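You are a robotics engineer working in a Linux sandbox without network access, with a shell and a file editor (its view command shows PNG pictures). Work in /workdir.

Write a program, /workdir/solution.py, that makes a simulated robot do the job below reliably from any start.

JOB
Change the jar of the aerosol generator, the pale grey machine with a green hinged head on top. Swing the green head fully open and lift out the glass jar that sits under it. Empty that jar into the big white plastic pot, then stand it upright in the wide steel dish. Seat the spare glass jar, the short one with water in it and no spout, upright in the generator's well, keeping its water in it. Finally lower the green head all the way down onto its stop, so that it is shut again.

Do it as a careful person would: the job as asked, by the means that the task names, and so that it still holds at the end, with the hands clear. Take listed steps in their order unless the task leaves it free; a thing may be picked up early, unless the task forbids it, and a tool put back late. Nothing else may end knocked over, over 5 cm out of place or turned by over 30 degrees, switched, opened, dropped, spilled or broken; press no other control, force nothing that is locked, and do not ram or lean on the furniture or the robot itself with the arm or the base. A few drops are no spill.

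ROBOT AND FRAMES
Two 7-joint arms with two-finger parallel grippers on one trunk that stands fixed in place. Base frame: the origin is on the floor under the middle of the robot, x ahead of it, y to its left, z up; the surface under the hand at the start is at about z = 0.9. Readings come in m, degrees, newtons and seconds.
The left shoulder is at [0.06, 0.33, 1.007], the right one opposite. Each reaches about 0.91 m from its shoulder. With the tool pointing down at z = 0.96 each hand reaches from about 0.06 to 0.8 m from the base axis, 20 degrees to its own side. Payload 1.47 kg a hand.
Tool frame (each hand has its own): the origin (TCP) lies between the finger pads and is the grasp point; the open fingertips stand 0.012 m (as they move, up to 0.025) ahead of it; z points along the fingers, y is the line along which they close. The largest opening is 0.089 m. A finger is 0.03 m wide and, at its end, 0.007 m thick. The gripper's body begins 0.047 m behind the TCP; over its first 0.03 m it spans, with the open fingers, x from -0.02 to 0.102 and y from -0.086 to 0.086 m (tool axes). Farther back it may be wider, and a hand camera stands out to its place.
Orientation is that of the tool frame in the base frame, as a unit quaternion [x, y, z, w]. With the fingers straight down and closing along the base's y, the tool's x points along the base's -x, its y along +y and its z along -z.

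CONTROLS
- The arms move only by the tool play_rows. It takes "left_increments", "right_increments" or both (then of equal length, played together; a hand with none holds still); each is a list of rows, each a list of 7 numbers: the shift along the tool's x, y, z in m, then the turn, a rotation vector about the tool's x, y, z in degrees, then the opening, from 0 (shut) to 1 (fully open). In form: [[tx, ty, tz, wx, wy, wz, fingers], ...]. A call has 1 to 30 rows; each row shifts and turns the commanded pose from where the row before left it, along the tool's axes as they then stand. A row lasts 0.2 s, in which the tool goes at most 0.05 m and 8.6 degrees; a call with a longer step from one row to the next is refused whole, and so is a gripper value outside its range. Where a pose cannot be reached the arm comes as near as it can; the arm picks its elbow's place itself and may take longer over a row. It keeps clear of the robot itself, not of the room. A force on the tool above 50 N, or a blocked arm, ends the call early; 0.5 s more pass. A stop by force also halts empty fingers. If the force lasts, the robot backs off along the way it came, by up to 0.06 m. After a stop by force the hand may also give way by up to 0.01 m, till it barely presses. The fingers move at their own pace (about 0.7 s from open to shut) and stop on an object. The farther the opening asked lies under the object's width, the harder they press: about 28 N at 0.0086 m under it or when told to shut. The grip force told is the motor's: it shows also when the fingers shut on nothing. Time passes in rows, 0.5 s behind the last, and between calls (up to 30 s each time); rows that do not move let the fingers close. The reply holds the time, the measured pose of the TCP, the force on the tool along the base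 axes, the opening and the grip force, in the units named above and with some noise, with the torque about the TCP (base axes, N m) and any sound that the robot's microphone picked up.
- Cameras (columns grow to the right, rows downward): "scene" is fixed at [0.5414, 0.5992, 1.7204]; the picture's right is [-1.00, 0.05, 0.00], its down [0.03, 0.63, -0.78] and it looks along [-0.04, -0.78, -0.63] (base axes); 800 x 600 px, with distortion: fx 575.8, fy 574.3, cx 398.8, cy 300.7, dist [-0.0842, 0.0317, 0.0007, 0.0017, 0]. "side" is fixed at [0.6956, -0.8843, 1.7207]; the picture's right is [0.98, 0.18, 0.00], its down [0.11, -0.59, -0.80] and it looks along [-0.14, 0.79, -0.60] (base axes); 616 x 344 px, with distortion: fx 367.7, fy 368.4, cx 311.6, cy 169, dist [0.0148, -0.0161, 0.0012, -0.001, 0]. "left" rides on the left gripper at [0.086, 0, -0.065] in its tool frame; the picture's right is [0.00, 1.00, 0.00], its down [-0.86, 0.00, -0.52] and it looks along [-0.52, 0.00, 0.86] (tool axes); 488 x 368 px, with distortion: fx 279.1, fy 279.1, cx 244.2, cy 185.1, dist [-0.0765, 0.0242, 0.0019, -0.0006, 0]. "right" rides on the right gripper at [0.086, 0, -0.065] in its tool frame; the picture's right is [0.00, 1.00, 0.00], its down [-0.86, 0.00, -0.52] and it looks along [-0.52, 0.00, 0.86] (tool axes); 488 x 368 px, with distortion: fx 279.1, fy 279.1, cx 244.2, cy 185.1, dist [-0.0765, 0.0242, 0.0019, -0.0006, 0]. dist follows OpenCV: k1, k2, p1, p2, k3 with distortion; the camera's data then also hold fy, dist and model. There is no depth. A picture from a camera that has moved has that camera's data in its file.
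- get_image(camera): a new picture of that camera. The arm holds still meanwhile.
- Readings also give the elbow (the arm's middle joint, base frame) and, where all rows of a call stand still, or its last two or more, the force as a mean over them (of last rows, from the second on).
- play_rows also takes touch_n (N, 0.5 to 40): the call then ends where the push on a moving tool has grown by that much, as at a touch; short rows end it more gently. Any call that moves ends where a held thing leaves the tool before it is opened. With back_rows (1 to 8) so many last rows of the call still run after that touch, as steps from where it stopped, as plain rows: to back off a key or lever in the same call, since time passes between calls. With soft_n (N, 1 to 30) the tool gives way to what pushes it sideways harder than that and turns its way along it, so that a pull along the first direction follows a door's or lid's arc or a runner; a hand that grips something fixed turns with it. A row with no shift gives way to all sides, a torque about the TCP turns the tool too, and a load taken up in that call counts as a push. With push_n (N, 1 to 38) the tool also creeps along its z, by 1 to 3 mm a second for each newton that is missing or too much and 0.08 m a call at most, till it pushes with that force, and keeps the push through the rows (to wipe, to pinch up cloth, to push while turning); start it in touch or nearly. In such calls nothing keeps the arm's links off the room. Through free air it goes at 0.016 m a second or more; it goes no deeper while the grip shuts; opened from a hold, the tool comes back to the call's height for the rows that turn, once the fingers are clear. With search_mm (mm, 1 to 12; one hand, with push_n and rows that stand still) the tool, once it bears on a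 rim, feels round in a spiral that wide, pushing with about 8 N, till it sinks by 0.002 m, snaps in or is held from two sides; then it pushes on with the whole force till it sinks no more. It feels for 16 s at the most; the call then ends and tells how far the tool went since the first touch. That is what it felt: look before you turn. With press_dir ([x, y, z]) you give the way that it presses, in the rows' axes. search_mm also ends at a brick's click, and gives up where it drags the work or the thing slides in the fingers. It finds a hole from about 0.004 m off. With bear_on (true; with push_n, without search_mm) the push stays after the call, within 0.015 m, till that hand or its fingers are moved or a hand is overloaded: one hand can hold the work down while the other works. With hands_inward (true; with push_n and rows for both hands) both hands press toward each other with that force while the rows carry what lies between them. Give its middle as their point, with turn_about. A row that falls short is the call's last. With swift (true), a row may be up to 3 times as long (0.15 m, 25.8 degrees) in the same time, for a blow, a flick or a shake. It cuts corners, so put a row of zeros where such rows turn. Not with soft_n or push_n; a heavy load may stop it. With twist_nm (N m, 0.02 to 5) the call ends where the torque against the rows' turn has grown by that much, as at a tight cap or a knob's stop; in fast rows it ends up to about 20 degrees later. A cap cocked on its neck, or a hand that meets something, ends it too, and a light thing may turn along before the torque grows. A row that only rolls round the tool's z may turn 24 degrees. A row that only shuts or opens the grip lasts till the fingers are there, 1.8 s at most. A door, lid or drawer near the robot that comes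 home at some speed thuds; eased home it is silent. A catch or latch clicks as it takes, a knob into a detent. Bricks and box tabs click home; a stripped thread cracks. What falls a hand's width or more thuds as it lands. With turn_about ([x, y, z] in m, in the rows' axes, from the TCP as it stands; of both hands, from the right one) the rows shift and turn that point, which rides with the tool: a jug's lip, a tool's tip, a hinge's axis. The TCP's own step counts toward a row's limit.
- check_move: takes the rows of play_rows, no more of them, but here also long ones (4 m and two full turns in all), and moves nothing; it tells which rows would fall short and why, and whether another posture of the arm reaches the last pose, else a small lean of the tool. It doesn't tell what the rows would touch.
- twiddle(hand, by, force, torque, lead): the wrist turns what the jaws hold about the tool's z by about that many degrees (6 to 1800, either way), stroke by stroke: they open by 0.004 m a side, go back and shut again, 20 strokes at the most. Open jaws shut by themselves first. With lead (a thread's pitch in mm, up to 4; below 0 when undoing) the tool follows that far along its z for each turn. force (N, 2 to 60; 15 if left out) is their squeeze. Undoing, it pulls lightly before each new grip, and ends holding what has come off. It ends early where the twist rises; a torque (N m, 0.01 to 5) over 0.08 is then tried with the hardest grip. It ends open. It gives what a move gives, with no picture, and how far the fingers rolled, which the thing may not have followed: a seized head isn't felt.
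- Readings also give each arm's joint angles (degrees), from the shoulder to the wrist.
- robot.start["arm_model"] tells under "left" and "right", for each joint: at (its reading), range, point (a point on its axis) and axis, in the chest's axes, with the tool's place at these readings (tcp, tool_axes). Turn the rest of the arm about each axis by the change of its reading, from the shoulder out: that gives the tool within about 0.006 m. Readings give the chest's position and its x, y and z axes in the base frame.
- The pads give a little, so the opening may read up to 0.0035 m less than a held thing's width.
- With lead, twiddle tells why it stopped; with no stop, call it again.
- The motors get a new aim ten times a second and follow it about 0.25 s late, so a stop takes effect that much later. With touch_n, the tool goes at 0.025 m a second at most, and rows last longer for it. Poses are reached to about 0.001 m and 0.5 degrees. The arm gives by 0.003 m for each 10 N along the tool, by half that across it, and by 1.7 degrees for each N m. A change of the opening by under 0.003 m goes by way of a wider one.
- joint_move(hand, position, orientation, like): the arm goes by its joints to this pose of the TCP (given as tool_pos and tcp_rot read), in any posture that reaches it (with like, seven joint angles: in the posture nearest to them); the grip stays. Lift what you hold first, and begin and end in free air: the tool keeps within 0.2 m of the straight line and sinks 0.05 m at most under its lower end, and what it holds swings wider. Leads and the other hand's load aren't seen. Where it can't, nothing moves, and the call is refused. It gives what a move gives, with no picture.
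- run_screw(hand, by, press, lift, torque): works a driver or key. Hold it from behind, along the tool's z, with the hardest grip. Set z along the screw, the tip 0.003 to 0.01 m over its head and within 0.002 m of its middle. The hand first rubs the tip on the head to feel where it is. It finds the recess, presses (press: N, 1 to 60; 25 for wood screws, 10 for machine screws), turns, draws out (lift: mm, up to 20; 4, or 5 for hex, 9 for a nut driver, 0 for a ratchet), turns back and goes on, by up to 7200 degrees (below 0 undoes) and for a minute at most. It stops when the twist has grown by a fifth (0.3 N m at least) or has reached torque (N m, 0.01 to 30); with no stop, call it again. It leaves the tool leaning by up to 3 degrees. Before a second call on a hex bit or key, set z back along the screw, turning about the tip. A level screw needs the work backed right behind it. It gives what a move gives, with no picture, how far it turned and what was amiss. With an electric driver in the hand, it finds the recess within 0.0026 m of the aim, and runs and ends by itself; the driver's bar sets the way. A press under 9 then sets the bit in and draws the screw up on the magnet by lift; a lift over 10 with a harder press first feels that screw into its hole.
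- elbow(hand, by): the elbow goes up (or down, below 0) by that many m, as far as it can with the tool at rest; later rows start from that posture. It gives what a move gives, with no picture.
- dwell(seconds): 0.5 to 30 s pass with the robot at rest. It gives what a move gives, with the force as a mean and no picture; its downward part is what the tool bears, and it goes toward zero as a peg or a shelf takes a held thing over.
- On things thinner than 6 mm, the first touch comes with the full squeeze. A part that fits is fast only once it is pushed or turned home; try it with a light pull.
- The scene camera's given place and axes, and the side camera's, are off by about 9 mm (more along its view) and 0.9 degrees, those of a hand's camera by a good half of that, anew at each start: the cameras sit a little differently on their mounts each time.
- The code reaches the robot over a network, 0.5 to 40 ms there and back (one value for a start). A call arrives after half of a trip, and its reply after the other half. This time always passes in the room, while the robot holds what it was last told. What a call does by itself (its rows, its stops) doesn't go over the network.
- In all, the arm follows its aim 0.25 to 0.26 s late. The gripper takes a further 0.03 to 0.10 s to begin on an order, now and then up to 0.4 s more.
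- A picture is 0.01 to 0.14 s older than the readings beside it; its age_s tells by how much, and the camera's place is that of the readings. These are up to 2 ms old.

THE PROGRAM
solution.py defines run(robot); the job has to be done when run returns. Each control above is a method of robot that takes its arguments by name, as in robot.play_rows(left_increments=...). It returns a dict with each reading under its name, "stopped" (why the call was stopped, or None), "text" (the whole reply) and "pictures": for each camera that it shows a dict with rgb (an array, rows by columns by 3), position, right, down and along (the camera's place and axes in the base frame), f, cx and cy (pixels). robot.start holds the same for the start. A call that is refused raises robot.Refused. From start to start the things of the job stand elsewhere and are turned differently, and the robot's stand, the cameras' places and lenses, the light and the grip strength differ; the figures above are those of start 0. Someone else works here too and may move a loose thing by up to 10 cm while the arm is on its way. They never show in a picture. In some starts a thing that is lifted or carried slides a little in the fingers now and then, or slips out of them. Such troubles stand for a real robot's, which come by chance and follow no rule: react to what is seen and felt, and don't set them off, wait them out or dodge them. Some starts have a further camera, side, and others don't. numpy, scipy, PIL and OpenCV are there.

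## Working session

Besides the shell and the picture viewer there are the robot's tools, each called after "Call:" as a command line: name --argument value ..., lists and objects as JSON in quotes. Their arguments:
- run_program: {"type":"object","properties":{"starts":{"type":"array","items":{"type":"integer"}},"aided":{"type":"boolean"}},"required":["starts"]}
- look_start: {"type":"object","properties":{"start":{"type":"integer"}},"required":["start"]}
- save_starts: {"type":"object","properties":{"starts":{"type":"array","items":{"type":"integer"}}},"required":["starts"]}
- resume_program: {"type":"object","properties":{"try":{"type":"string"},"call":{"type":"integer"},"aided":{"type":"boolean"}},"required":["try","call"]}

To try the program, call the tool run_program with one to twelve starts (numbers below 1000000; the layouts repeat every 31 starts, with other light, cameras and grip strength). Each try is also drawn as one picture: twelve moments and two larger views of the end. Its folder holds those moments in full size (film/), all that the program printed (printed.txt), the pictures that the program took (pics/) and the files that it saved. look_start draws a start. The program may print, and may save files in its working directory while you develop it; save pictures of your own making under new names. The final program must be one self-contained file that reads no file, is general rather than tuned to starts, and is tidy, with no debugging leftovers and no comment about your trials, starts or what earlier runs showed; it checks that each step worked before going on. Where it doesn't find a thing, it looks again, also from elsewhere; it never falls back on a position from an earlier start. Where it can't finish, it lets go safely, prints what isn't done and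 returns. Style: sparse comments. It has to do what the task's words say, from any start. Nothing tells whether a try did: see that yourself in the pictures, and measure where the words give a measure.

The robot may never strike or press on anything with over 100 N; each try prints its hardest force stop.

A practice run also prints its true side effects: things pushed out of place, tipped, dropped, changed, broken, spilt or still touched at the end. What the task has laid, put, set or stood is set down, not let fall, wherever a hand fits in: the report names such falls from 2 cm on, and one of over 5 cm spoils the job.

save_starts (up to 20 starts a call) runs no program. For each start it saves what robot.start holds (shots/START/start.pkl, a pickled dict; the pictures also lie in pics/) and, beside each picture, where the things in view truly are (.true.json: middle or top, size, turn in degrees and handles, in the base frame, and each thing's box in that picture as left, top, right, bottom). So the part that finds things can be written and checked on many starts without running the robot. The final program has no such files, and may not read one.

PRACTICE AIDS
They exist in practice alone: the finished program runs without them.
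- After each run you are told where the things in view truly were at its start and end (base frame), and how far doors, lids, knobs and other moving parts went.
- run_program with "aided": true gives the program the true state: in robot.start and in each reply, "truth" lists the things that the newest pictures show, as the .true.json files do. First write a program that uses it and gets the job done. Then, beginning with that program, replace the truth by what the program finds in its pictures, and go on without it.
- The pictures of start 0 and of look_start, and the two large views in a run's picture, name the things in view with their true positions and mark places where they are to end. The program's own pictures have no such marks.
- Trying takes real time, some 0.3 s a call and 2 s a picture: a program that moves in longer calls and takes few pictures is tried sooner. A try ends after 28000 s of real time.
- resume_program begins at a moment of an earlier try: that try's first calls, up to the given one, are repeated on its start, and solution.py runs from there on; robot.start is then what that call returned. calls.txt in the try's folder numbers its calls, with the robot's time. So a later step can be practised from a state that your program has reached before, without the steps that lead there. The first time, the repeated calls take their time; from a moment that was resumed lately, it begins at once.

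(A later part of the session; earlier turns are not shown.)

View /workdir/runs/053_start1054/film.png

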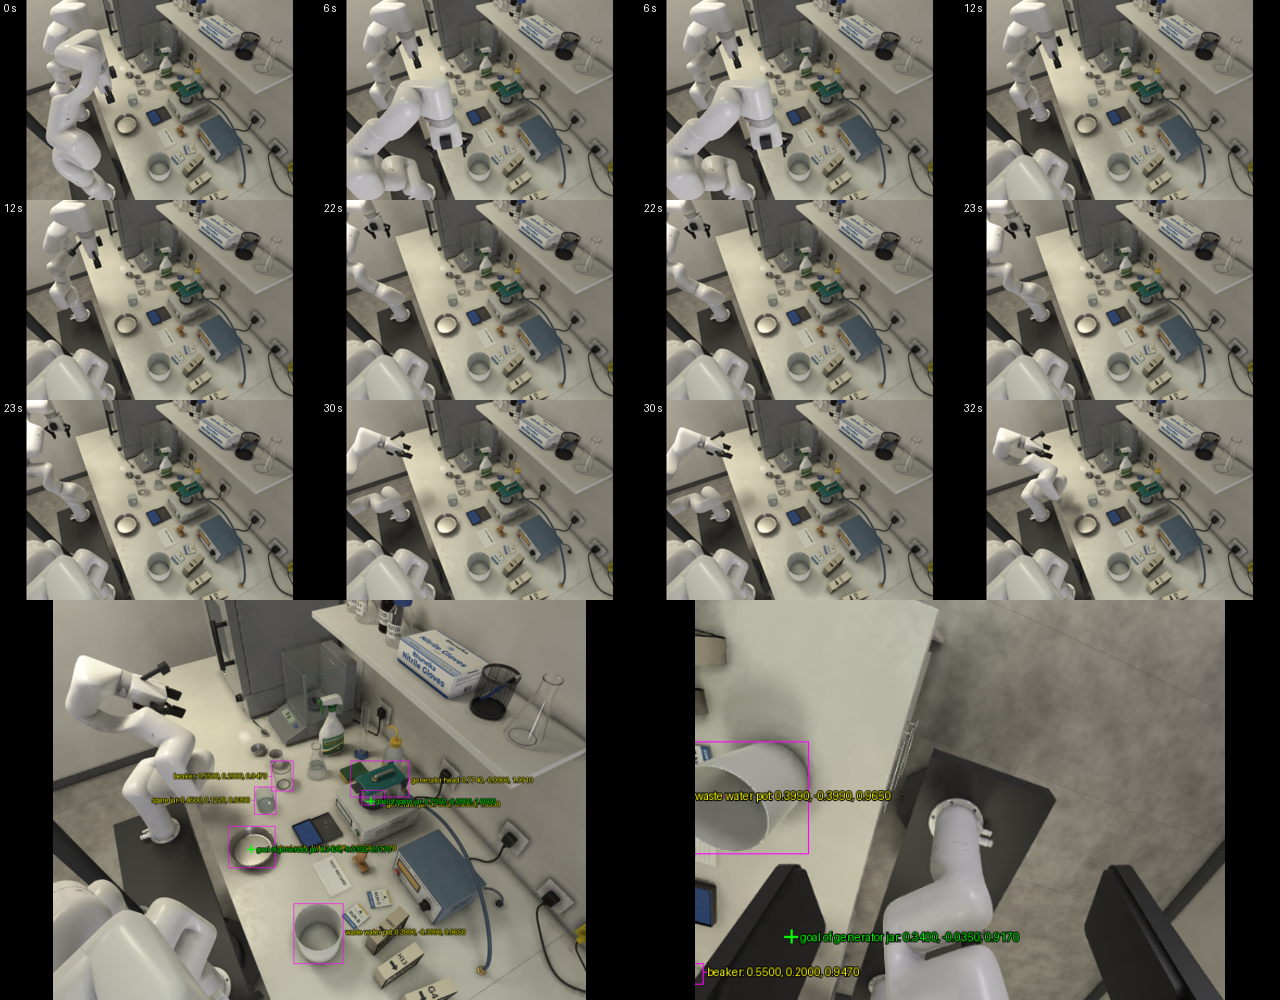

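```bash
cd /workdir && md5sum solution.py && cat src/d_plan.py
```

```text
588cea42836155be25496f3ad611c36d  solution.py


# ---------------------------------------------------------------- ways of doing each step

class Planner:
    POUR_TILT = 118.0
    STAND_OFF = 0.09

    def __init__(self, job):
        self.job, self.room, self.rng = job, job.room, job.rng

    def plans(self, hand, count, other_parked, **choices):
        other = self.job.other(hand)
        others = np.r_[other.balls(other.PARKED if other_parked and not other.parked else None), MAST_BALLS]
        choices = {name: np.broadcast_to(v, (count,) + np.shape(v)[1:]) for name, v in choices.items()}
        return Plans(hand.arm, self.room, others, np.tile(hand.q, (count, 1)), **choices)

    def travel(self, hand, goal, count, descent=0.0, other_parked=True, **choices):
        """Ways to the goal poses by a random waypoint, with the elbow raised there and over the goal."""
        entry = np.broadcast_to(goal[0] + UP * descent, (count, 3)), np.broadcast_to(goal[1], (count, 3, 3))
        p, rot = line(hand.aim, entry)(0.5)
        noise = self.rng.normal(size=(count, 5)) * self.rng.uniform(0, 1, (count, 1))
        p[:, 2] = np.maximum(p[:, 2], self.rng.uniform(1.12, 1.3, count))
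        via = (p + noise[:, :3] * [0.1, 0.12, 0.03],
               turn(UP, noise[:, 3] * 150) @ rot @ turn([0, 1, 0], noise[:, 4] * 35))
        plans = self.plans(hand, count, other_parked, descent=descent, **choices)
        plans.choices.update({"via": via[0], "via axes": via[1], "entry": entry[0], "entry axes": entry[1]})
        plans.follow(line(hand.aim, via), 1.8, leaving=True)
        plans.keep(count * 2 // 3)
        plans.raise_elbow()
        plans.follow(line((plans["via"], plans["via axes"]), (plans["entry"], plans["entry axes"])), 1.8)
        plans.keep(count // 3)
        plans.raise_elbow()
        entry = plans["entry"], plans["entry axes"]
        plans.follow(line(entry, (entry[0] - UP * descent, entry[1])))
        return plans

    def park(self, hand):
        plans = self.travel(hand, hand.arm.pose(hand.PARKED[None]), 240, other_parked=False)
        plans.extra += 0.3 * np.linalg.norm(plans.q - hand.PARKED, axis=1)
        return plans.best()

    def unwind(self, hand):
        """A way to some free pose in which the joints are less wound up."""
        count = 600
        share = self.rng.uniform(0.3, 1.0, (count, 1))
        places, axes = hand.arm.pose(hand.q + (hand.PARKED - hand.q) * share + self.rng.normal(0, 0.3, (count, 7)))
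        places[:, 2] = np.maximum(places[:, 2], 1.2)
        plans = self.travel(hand, (places, axes), count, other_parked=False)
        plans.extra += np.linalg.norm(plans.q - hand.PARKED, axis=1)
        return plans.best()

    def view(self, hand, place, azimuth, pitch):
        count = 300
        off = self.rng.normal(size=(count, 4)) * self.rng.uniform(0, 1, (count, 1))
        pose = place + off[:, :3] * [0.04, 0.04, 0.02], facing(azimuth + off[:, 3] * 12, pitch)
        plans = self.travel(hand, pose, count, other_parked=False, off=np.linalg.norm(off, axis=1))
        plans.extra += 0.5 * plans["off"]
        return plans.best()

    def view_of(self, hand, foot):
        count = 600
        rot = facing(self.rng.uniform(-180, 180, count), self.rng.uniform(45, 85, count))
        return self.travel(hand, (foot + UP * 0.03 - rot[..., 2] * 0.33, rot), count, other_parked=False).best()

    def head(self, stop, hand, chosen=None):
        gen = self.room.generator
        view, near = gen.view_pose(gen.angle), gen.pinch_pose(gen.angle, 0.05)
        plans = self.plans(hand, 1, False) if chosen else self.travel(hand, view, 300)
        for path in (line(view, near), line(near, gen.pinch_pose(gen.angle)), gen.swing(gen.angle, stop),
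                     line(gen.pinch_pose(stop), gen.view_pose(stop))):
            plans.follow(path, ignore=("head",))
        return plans.best()

    def errand(self, name, hand, chosen=None):
        """Picking up a jar and all that is still to do with it; with `chosen`, by that grasp from close by."""
        gen, foot = self.room.generator, self.room.feet[name]
        near = (name, DISH) if self.room.in_dish(name) else (name,)
        if chosen:
            plans = self.plans(hand, 1, False, pick=chosen["pick"], pitch=chosen["pitch"])
            plans.follow(line(hand.aim, Grasp(chosen["pitch"]).pose(foot, chosen["pick"], 0.1)), leaving=True)
        else:
            count = 1200
            pick = gen.yaw + self.rng.uniform(-1, 1, count) * (38 if in_well(foot) else 160)
            pitch = self.rng.uniform(25, 36, count)
            plans = self.travel(hand, Grasp(pitch).pose(foot, pick, 0.1), count, 0.1, pick=pick, pitch=pitch)
        grasp = Grasp(plans["pitch"])
        plans.follow(line(grasp.pose(foot, plans["pick"], 0.1), grasp.pose(foot, plans["pick"])), ignore=near)
        plans.extra += 0.002 * (plans["pitch"] - 31) ** 2
        plans.keep(100)
        plans.choices.update(foot=np.tile(foot, (len(plans.q), 1)), azimuth=plans["pick"])
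        self.carry(plans, foot + UP * CLEAR, plans["pick"], name, low=True)
        self.carry(plans, gen.door(plans["pick"]) if in_well(foot) else above(foot), plans["pick"], name, low=True)
        plans.keep(50)
        return self.onward(plans, name)

    def holding(self, hand):
        return self.plans(hand, 1, False, pitch=hand.grasp.pitch, foot=hand.foot[None], azimuth=hand.azimuth)

    def onward(self, plans, name):
        if name == SPARE:
            return self.seat(plans, name)
        if not self.job.emptied:
            self.pour(plans, self.room.feet[POT])
        return self.set_down(plans, self.room.feet[DISH] + UP * DISH_FLOOR, name)

    def carry(self, plans, foot, azimuth, *ignore, low=False):
        foot = np.broadcast_to(foot, plans["foot"].shape)
        path = Grasp(plans["pitch"]).carry(plans["foot"], plans["azimuth"], foot, azimuth)
        plans.follow(path, ignore=ignore, loaded=True if low else "clear")
        plans.choices.update(foot=foot, azimuth=azimuth)

    def pour(self, plans, pot):
        count = plans.branch(900)
        plans.choices.update(pour=plans["azimuth"] + self.rng.uniform(-150, 150, count),
                             aside=self.rng.uniform(-75, 75, count))
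        self.carry(plans, above(pot, plans["pour"], self.STAND_OFF + JAR_R), plans["pour"], OLD)
        plans.keep(400)
        plans.raise_elbow(ignore=(OLD,), loaded=True)
        self.carry(plans, pour_foot(pot, plans["pour"], plans["aside"]), plans["pour"], OLD, low=True)
        for a, b in ((0.0, self.POUR_TILT), (self.POUR_TILT, 0.0)):
            grasp = Grasp(plans["pitch"])
            plans.follow(lambda t: grasp.pouring(pot, plans["pour"], plans["aside"], a + (b - a) * t),
                         ignore=(OLD,), loaded=True)
            plans.keep(40)
        self.carry(plans, above(plans["foot"]), plans["pour"], OLD, low=True)

    def set_down(self, plans, place, name):
        count = plans.branch(560)
        plans.choices["down"] = plans["azimuth"] + self.rng.uniform(-170, 170, count)
        self.carry(plans, above(place, plans["down"], self.STAND_OFF), plans["down"], name)
        plans.keep(200)
        plans.raise_elbow(ignore=(name,), loaded=True)
        self.carry(plans, above(place), plans["down"], name)
        self.carry(plans, place, plans["down"], name, DISH, low=True)
        grasp = Grasp(plans["pitch"])
        left = grasp.pose(place, plans["down"], 0.1)
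        plans.follow(line(grasp.pose(place, plans["down"]), left), ignore=(name, DISH))
        plans.follow(line(left, (left[0] + UP * 0.07, left[1])), ignore=(name, DISH))
        return plans.best()

    def seat(self, plans, name):
        gen = self.room.generator
        count = plans.branch(400)
        azimuth = plans.choices["seat"] = gen.yaw + self.rng.uniform(-40, 40, count)
        self.carry(plans, gen.door(azimuth), azimuth, name)
        plans.raise_elbow(ignore=(name,), loaded=True)
        self.carry(plans, gen.well + UP * CLEAR, azimuth, name, low=True)
        self.carry(plans, gen.well, azimuth, name, low=True)
        grasp = Grasp(plans["pitch"])
        plans.follow(line(grasp.pose(gen.well, azimuth), grasp.pose(gen.well, azimuth, 0.1)), ignore=(name,))
        return plans.best()
```

```bash
cd /workdir && cat src/e_job.py
```

```text
# ---------------------------------------------------------------- the job

class Job:
    TRIES = 4
    # Where a hand looks from: place from the well (y to the hand's own side), height, azimuth, pitch.
    VIEWS = ((-0.5, 0.42, 1.28, -5, 40), (-0.3, 0.3, 1.28, -40, 55), (-0.46, 0.16, 1.28, 25, 48),
             (-0.44, 0.05, 1.18, 5, 15))

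    def __init__(self, robot):
        self.robot, self.reading = robot, robot.start
        self.rng = np.random.default_rng(0)
        self.room = Room()
        self.hands = [Hand(self, side) for side in SIDES]
        self.planner = Planner(self)
        self.jar, self.emptied = OLD, False

    def other(self, hand):
        return self.hands[1 - self.hands.index(hand)]

    def park(self, hand):
        for _ in range(self.TRIES):
            if hand.parked:
                return
            plan = self.planner.park(hand)
            hand.parked = plan["cost"] < Plans.TOO_COSTLY and hand.travel(plan)
            if not hand.parked:
                plan = self.planner.unwind(hand)
                if plan["worst"][:3].max() < 1:
                    hand.travel(plan)
        if not hand.parked:
            raise Failure(f"no free way for the {hand.side} arm")

    def park_both(self):
        for hand in sorted(self.hands, key=lambda h: -abs(h.aim[0][1])):
            self.park(hand)

    def reach(self, way):
        """Brings the better hand to where a step begins; gives it with its plan from there."""
        well = self.room.generator.well
        hands = [hand for hand in self.hands if np.linalg.norm((well - hand.arm.shoulder)[:2]) < 0.86]
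        if not hands:
            raise Failure("the generator is out of reach")
        for _ in range(self.TRIES):
            plans = {hand: way(hand) for hand in hands}
            hand = min(hands, key=lambda h: plans[h]["cost"] + 0.3 * h.parked)
            self.park(self.other(hand))
            if plans[hand]["cost"] >= Plans.TOO_COSTLY:
                if hand.parked:
                    self.room.trim_clutter()
                self.park(hand)
            elif hand.travel(plans[hand]):
                plan = way(hand, plans[hand])
                if plan["cost"] < min(plans[hand]["cost"] + 2.0, Plans.TOO_COSTLY):
                    return hand, plan
        raise Failure("no free way for either arm")

    def look_from(self, hand, plan):
        return [self.eyes.take(hand.side)] if plan["cost"] < Plans.TOO_COSTLY and hand.travel(plan) else []

    def look_round(self):
        self.park_both()
        views, well = self.eyes.take_fixed(), self.room.generator.well
        for hand in self.hands:
            middle = hand.arm.shoulder[1]
            sign = np.sign(middle)
            for x, y, z, azimuth, pitch in self.VIEWS:
                place = vec(max(well[0] + x, 0.29), np.clip(well[1] + sign * y, middle - 0.38, middle + 0.38), z)
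                views += self.look_from(hand, self.planner.view(hand, place, sign * azimuth, pitch))
            self.park(hand)
        return views

    def look_closer(self, feet):
        views = []
        for hand in self.hands:
            for foot in feet:
                views += self.look_from(hand, self.planner.view_of(hand, foot))
            self.park(hand)
        return views

    def survey(self):
        eyes = self.eyes
        if not (self.room.generator or eyes.spot_generator(eyes.start_views)):
            self.park_both()
            if not eyes.spot_generator([eyes.take(camera) for camera in eyes.mounts]):
                raise Failure("the generator isn't in view")
        views, seen_closely = self.look_round(), []
        if not eyes.calibrated:
            calibrate(views + eyes.start_views, eyes.mounts)
            views += [view for view in eyes.start_views if view.hand]
            if not eyes.locate_generator(views):
                raise Failure("the generator doesn't show clearly")
        while missing := eyes.survey(views, seen_closely):
            if missing in seen_closely:
                raise Failure(f"the {missing} isn't standing anywhere in view")
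            seen_closely.append(missing)
            views += self.look_closer([foot for _, foot in eyes.on_table(missing, views)[:2]])

    def see_head(self, hand):
        for _ in range(2):
            if self.eyes.head(hand):
                return self.room.generator
            hand.must(hand.backed(0.04))
        raise Failure("the generator's head isn't in view")

    def swing_head(self, stop):
        for _ in range(self.TRIES):
            hand, _ = self.reach(lambda *how: self.planner.head(stop, *how))
            if abs(self.see_head(hand).angle - stop) > 5 and self.pinch(hand):
                gen = self.room.generator
                near, end = (HEAD_OPEN - 6.0, HEAD_OPEN - 1.5) if stop else (8.0, -1.0)
                if hand.move(gen.swing(gen.angle, near), step=0.015):
                    hand.move(gen.swing(near, end), step=0.0006)
                hand.set_fingers(TAB_WIDTH + 0.014)
                hand.must(hand.backed(0.04))
                gen.angle = stop
            gen = self.room.generator
            pressed = abs(gen.angle - stop) <= 5 and self.press_home(hand, stop)
            hand.set_fingers(MAX_OPENING)
            hand.must(gen.view_pose(gen.angle))
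            if abs(self.see_head(hand).angle - stop) < 3 and pressed:
                self.room.generator.angle = stop
                return
        raise Failure("the head didn't reach its stop")

    def pinch(self, hand):
        gen = self.room.generator
        hand.must(gen.pinch_pose(gen.angle, 0.05))
        gen = self.see_head(hand)
        hand.set_fingers(TAB_WIDTH + 0.02)
        hand.must(gen.pinch_pose(gen.angle, 0.025))
        goal = gen.pinch_pose(gen.angle)
        if hand.move(goal, step=0.004, touch=8) and np.linalg.norm(hand.pose[0] - goal[0]) > 0.0025:
            hand.move(goal, step=0.004, touch=8)
        if np.linalg.norm(hand.pose[0] - goal[0]) < 0.005:
            hand.set_fingers(TAB_WIDTH - 0.005)
            if hand.opening > TAB_WIDTH - 0.003:
                return True
            hand.set_fingers(TAB_WIDTH + 0.02)
        hand.must(hand.backed(0.04))
        return False

    def press_home(self, hand, stop):
        gen = self.room.generator
        hand.set_fingers(0.0)
        if stop < HEAD_OPEN:
            hand.must(hand.shifted(UP * 0.03))
        hand.must(gen.press_pose(stop, 0.02))
        if hand.move(gen.press_pose(stop, 0.008), touch=5):
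            hand.move(gen.press_pose(stop, -0.006), step=0.0007, touch=5)
        off = np.linalg.norm(hand.pose[0] - gen.press_pose(stop, 0.0)[0])
        hand.must(gen.press_pose(stop, 0.025))
        return off < 0.005

    def take(self):
        for _ in range(self.TRIES):
            hand, plan = self.reach(lambda *how: self.planner.errand(self.jar, *how))
            if self.close_in(hand, plan):
                return hand
        raise Failure(f"the {self.jar} couldn't be gripped")

    def look_for_jar(self, hand):
        """Tells whether the jar shows from the empty hand; where it doesn't, all is surveyed anew."""
        if self.eyes.find(self.jar, hand):
            return True
        self.withdraw(hand)
        self.survey()
        return False

    def withdraw(self, hand):
        """Takes an open hand away from a jar that may be standing at its fingers."""
        gap = (self.room.feet[self.jar] + UP * GRIP_HEIGHT - hand.aim[0]) @ hand.aim[1][:, 2]
        if gap < 0.09:
            hand.must(hand.backed(min(0.1 - gap, 0.1)))
        hand.must(hand.shifted(UP * 0.06))

    def close_in(self, hand, plan):
        grasp, azimuth = Grasp(plan["pitch"]), plan["pick"]
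        for _ in range(2 * self.TRIES):
            if not self.look_for_jar(hand):
                return False
            foot = self.room.feet[self.jar]
            p, rot = grasp.pose(foot, azimuth)
            off = rot.T @ (p - hand.aim[0])
            if np.hypot(off[0], off[1]) > 0.007:
                if off[2] < 0.09:
                    hand.must(hand.backed(min(0.1 - off[2], 0.06)))
                if self.planner.errand(self.jar, hand, plan)["cost"] > min(plan["cost"] + 2.0, Plans.TOO_COSTLY):
                    hand.must(hand.shifted(UP * 0.08))
                    return False
                hand.must(grasp.pose(foot, azimuth, 0.1))
            elif off[2] > 0.07:
                hand.must(grasp.pose(foot, azimuth, 0.05))
            elif not hand.move((p, rot), touch=5):
                hand.must(hand.backed(0.06))
            else:
                hand.set_fingers(2 * JAR_R - 0.013)
                if abs(hand.opening - 2 * JAR_R) < 0.004:
                    hand.grasp = grasp
                    self.eyes.held(hand, standing=True)
                    return True
                hand.set_fingers(MAX_OPENING)
                hand.must(hand.backed(0.1))
        return False

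    def lift(self, hand):
        """Lifts the jar clear; tells whether it is still held low enough to be carried."""
        foot = hand.foot
        for goal in (foot + UP * CLEAR, self.room.generator.door(hand.azimuth) if in_well(foot) else above(foot)):
            hand.must(hand.carrying(goal), step=0.015)
            self.eyes.held(hand)
            if hand.grasp.height > GRIP_HEIGHT + 0.016:
                return False
        return True

    def planned(self, hand, way, *arguments):
        for attempt in range(self.TRIES):
            if attempt >= 2:
                self.room.trim_clutter()
            plan = way(self.planner.holding(hand), *arguments)
            if plan["cost"] < Plans.TOO_COSTLY:
                return plan
        raise Failure(f"no free way on with the {self.jar}")

    def still_there(self, name, hand, just_seen=False):
        """With `just_seen`, a thing that the held jar now hides counts as there unless it shows elsewhere."""
        before = self.room.feet[name]
        return (self.eyes.find(name, hand) or just_seen) and np.linalg.norm(self.room.feet[name] - before) < 0.025

    def empty(self, hand):
        feet = self.room.feet
        for attempt in range(self.TRIES):
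            plan = self.planned(hand, self.planner.onward, OLD)
            azimuth, aside = plan["pour"], plan["aside"]
            hand.must(hand.carrying(above(feet[POT], azimuth, Planner.STAND_OFF + JAR_R), azimuth))
            hand.raise_elbow()
            if not self.still_there(POT, hand):
                continue
            hand.must(hand.carrying(pour_foot(feet[POT], azimuth, aside)))
            poured = self.still_there(POT, hand, attempt > 0)
            if poured:
                self.pour(hand, feet[POT], azimuth, aside)
            hand.must(hand.carrying(above(hand.foot)))
            if poured and not self.eyes.shows_water(hand):
                self.emptied, hand.grasp.level = True, JAR_FLOOR
                return
        raise Failure("the old jar couldn't be emptied")

    def pour(self, hand, pot, azimuth, aside):
        def tipping(a, b):
            return lambda t: hand.grasp.pouring(pot, azimuth, aside, a + (b - a) * t)

        hand.must(tipping(0, 45))
        hand.must(tipping(45, Planner.POUR_TILT), degrees=2.5)
        hand.rest(3.0)
        hand.must(tipping(Planner.POUR_TILT, 0))

    def bring_near(self, hand, place):
        azimuth = self.planned(hand, self.planner.set_down, place, self.jar)["down"]
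        hand.must(hand.carrying(above(place, azimuth, Planner.STAND_OFF), azimuth))
        hand.raise_elbow()

    def lower(self, hand, foot):
        """Lowers the jar till it stands; gives how far over the expected place that was."""
        hand.must(hand.carrying(foot + UP * 0.025))
        if hand.move(hand.carrying(foot - UP * 0.015), step=0.003, touch=4):
            return -np.inf
        return hand.foot[2] - foot[2]

    def let_go(self, hand, height):
        self.room.feet[self.jar], hand.grasp = vec(*hand.foot[:2], height), None
        self.eyes.axes[self.jar] = np.eye(3)
        hand.set_fingers(MAX_OPENING)
        hand.must(hand.backed(0.1))

    def stand_in_dish(self, hand):
        feet = self.room.feet
        self.eyes.held(hand)
        for attempt in range(self.TRIES):
            self.bring_near(hand, feet[DISH] + UP * DISH_FLOOR)
            if not self.still_there(DISH, hand):
                continue
            hand.must(hand.carrying(above(feet[DISH])))
            hand.must(hand.carrying(feet[DISH] + UP * (DISH_H + 0.03)))
            over_dish = self.still_there(DISH, hand, attempt > 0)
            if over_dish and abs(self.lower(hand, feet[DISH] + UP * DISH_FLOOR)) < 0.012:
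                return self.let_go(hand, TABLE + DISH_FLOOR)
            hand.must(hand.carrying(above(hand.foot)))
        raise Failure("the old jar found no stand in the dish")

    def bring_over_well(self, hand):
        azimuth = self.planned(hand, self.planner.seat, self.jar)["seat"]
        hand.must(hand.carrying(self.room.generator.door(azimuth), azimuth))
        hand.raise_elbow()
        self.eyes.held(hand)
        hand.must(hand.carrying(self.eyes.well(hand) + UP * CLEAR))
        self.eyes.held(hand)

    def seat(self, hand):
        for _ in range(self.TRIES):
            if np.linalg.norm((hand.foot - self.room.generator.well)[:2]) > 0.01:
                self.bring_over_well(hand)
            well = self.room.generator.well
            height = self.lower(hand, well)
            if height > 0.006:
                hand.feel_down()
                height = hand.foot[2] - well[2]
            if abs(height) < 0.01:
                return self.let_go(hand, well[2])
            hand.must(hand.carrying(well + UP * CLEAR))
            hand.must(hand.carrying(self.room.generator.door(hand.azimuth)))
        raise Failure(f"the {self.jar} didn't go into the well")

    def put_back(self, hand):
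        foot = self.room.feet[self.jar]
        if in_well(foot):
            return self.seat(hand)
        if np.linalg.norm((hand.foot - foot)[:2]) > 0.03:
            self.bring_near(hand, foot)
            hand.must(hand.carrying(above(foot)))
        self.lower(hand, foot)
        self.let_go(hand, foot[2])

    def in_place(self):
        feet = self.room.feet
        if self.eyes.axes[self.jar][2, 2] < np.cos(np.radians(6)):
            return False
        if self.jar == SPARE:
            return np.linalg.norm(feet[SPARE] - self.room.generator.well) < 0.008
        return self.emptied and np.linalg.norm(feet[OLD] - feet[DISH] - UP * DISH_FLOOR) < 0.03

    def handle(self, jar):
        self.jar = jar
        for _ in range(self.TRIES):
            if self.in_place():
                return
            hand = self.take()
            try:
                if not self.lift(hand):
                    self.put_back(hand)
                elif jar == SPARE:
                    self.seat(hand)
                else:
                    if not self.emptied:
                        self.empty(hand)
                    self.stand_in_dish(hand)
            except Slipped:
                self.let_slip(hand)
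                self.survey()
            else:
                if self.look_for_jar(hand):
                    self.withdraw(hand)
        if not self.in_place():
            raise Failure(f"the {jar} didn't get to its place")

    def let_slip(self, hand):
        """Forgets where the jar was and draws the opened fingers away from where it may have landed."""
        self.room.feet.pop(self.jar)
        hand.grasp = None
        hand.set_fingers(MAX_OPENING)
        if hand.aim[0][2] < CARRY_Z + 0.025:
            hand.move(hand.backed(0.1))

    def stand_down(self):
        """Puts back what is held and takes the hands away, as far as that still goes."""
        for hand in self.hands:
            if hand.grasp:
                with suppress(Failure, Slipped, self.robot.Refused):
                    self.put_back(hand)
                    continue
                with suppress(Slipped, self.robot.Refused):
                    if hand.grasp:
                        hand.move(hand.shifted(UP * (TABLE - 0.01 - hand.foot[2])), step=0.004, touch=4)
                self.let_slip(hand)
            elif hand.fingers < 1:
                hand.set_fingers(MAX_OPENING)
                hand.move(hand.backed(0.06))
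        with suppress(Failure, self.robot.Refused):
            self.park_both()


def run(robot):
    job = Job(robot)
    steps = [("open the head", lambda: job.swing_head(HEAD_OPEN)),
             ("empty the old jar and stand it in the dish", lambda: job.handle(OLD)),
             ("seat the spare jar", lambda: job.handle(SPARE)),
             ("shut the head", lambda: job.swing_head(0.0))]
    for _ in range(3):
        try:
            job.survey()
            while steps:
                steps[0][1]()
                del steps[0]
        except (Failure, robot.Refused) as reason:
            print(f"Held up: {reason}.")
        job.stand_down()
        if not steps:
            return
    print(f"Not done: {'; '.join(name for name, _ in steps)}.")
```

```bash
cd /workdir && cat src/c_hand.py; ls; ls tries 2>/dev/null | tail -20
```

```text
# ---------------------------------------------------------------- one hand

class Hand:
    PARKED = np.radians([-42.0, -26.0, -15.0, 84.0, -9.0, 116.0, 10.0])

    def __init__(self, job, side):
        self.job, self.robot, self.side = job, job.robot, side
        self.arm = Arm(job.robot.start, side)
        self.fingers = 1.0
        self.aim = self.pose
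        self.parked = False
        self.grasp = None

    def read(self, name):
        return np.array(self.job.reading[f"{self.side}_{name}"], float)

    @property
    def pose(self):
        return self.read("tool_pos"), Rotation.from_quat(self.read("tcp_rot")).as_matrix()

    @property
    def q(self):
        return np.radians(self.read("joint angles"))

    @property
    def opening(self):
        return float(self.read("opening"))

    @property
    def azimuth(self):
        across = self.aim[1][:, 1]
        return float(np.degrees(np.arctan2(across[0], -across[1])))

    @property
    def foot(self):
        return self.aim[0] - self.grasp.pose(0.0, self.azimuth)[0]

    def balls(self, q=None):
        return np.c_[self.arm.balls((self.q if q is None else q)[None])[0], self.arm.radii]

    def shifted(self, shift):
        return self.aim[0] + shift, self.aim[1]

    def backed(self, distance):
        return self.shifted(-self.aim[1][:, 2] * distance)

    def call(self, control, **arguments):
        self.job.reading = control(**arguments)
        if self.grasp and self.opening < 2 * JAR_R - 0.007:
            self.grasp, self.aim = None, self.pose
            raise Slipped
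        return self.job.reading["stopped"]

    def rest(self, seconds=0.5):
        self.call(self.robot.dwell, seconds=seconds)

    def play(self, rows, **options):
        return self.call(self.robot.play_rows, **{self.side + "_increments": rows}, **options)

    def set_fingers(self, width):
        self.fingers = float(np.clip(width / MAX_OPENING, 0, 1))
        self.play([[0, 0, 0, 0, 0, 0, self.fingers]] * 3)

    def feel_down(self):
        """Feels round under a light push for the hole that the held thing has just missed."""
        self.play([[0, 0, 0, 0, 0, 0, self.fingers]] * 3, push_n=5, search_mm=6, press_dir=(-UP @ self.aim[1]).tolist())
        self.aim = self.pose

    def raise_elbow(self):
        if self.call(self.robot.elbow, hand=self.side, by=0.3):
            self.aim = self.pose

    def rows(self, path, step, degrees):
        count = steps_for(path, step, degrees)
        times = np.linspace(0, 1, count + 1)
        if count > 2:
            pace = np.r_[0.3, 0.7, np.ones(count - 1), 0.7, 0.3]
            times = np.r_[0, np.cumsum(pace)] / pace.sum()
        poses = [self.aim] + [path(t) for t in times[1:]]
        rows = []
        for a, b in zip(poses, poses[1:]):
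            piece = line(a, b)
            parts = steps_for(piece, 0.049, 8.5)
            for k in range(parts):
                (p0, r0), (p1, r1) = piece(k / parts), piece((k + 1) / parts)
                row = [*(r0.T @ (p1 - p0)), *np.degrees(rotvec(r0.T @ r1)), self.fingers]
                rows.append(([float(v) for v in row], (p1, r1)))
        return rows

    def move(self, path, step=0.03, degrees=6.0, touch=None):
        """Follows a path (or goes straight to a pose); tells whether it got to the end."""
        rows = self.rows(path if callable(path) else line(self.aim, path), step, degrees)
        options = {"touch_n": touch} if touch else {}
        for k in range(0, len(rows), 30):
            stopped = self.play([row for row, _ in rows[k:k + 30]], **options)
            self.aim = rows[k:k + 30][-1][1]
            p, rot = self.pose
            if (stopped or "out of reach" in self.job.reading["text"] or np.linalg.norm(p - self.aim[0]) > 0.012
                    or np.linalg.norm(rotvec(rot.T @ self.aim[1])) > 0.1):
                self.rest()
                self.aim = self.pose
                return False
        if np.linalg.norm(self.read("ft_force")) < 5:
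            # Small errors would add up from move to move.
            self.aim = self.pose[0], self.aim[1]
        return True

    def must(self, path, **options):
        if not self.move(path, **options):
            raise Failure(f"the {self.side} arm was stopped on its way")

    def carrying(self, foot, azimuth=None):
        return self.grasp.carry(self.foot, self.azimuth, foot, self.azimuth if azimuth is None else azimuth)

    def travel(self, plan):
        self.parked = False
        for name in ("via", "entry"):
            if not self.move((plan[name], plan[name + " axes"]), step=0.045, degrees=8.0):
                return False
            self.raise_elbow()
        return not plan["descent"] or self.move(self.shifted(-UP * plan["descent"]), touch=5)
ba.py
bf.sh
bt.sh
crop.py
dev_aim.py
dev_closer.py
dev_fail.py
dev_head.py
dev_job0.py
dev_moved.py
dev_noside.py
dev_truth.py
dev_wrap.py
devlib.py
e1.py
e2.py
e3.py
e4.py
e5.py
e6.py
e7.py
e8.py
emu.py
hz.py
kin.py
lg.py
lint.py
lv.py
m1.py
memmon.sh
mont.py
ov.py
ov2.py
ov3.py
pics
runs
seq.py
shots
sol_run051.py
solution.py
src
src_bak_ctx5
src_bak_ctx6
src_bak_ctx7
src_bak_ctx8
start0
summ.py
t_1005.py
t_1005b.py
t_1014.py
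t_1014b.py
t_1018.py
t_1021.py
t_1046.py
t_c.py
t_c2.py
t_cal.py
t_cmp.py
t_cr.py
t_d.py
t_dish.py
t_dry.py
t_e.py
t_f.py
t_f2.py
t_f3.py
t_fix.py
t_g.py
t_gr.py
t_gr2.py
t_gr3.py
t_gs.py
t_gs2.py
t_h.py
t_h2.py
t_h3.py
t_j.py
t_j2.py
t_j3.py
t_l8.py
t_lost.py
t_lost2.py
t_lost3.py
t_ly.py
t_m.py
t_mem.py
t_mv.py
t_p.py
t_pe.py
t_pk.py
t_pk2.py
t_pl.py
t_pl2.py
t_pm.py
t_pm2.py
t_s.py
t_sm.py
t_sm2.py
t_sv.py
t_trim.py
t_v.py
t_wet.py
t_wet2.py
tile.py
tplan.py
uz.py
view
wat.py
```

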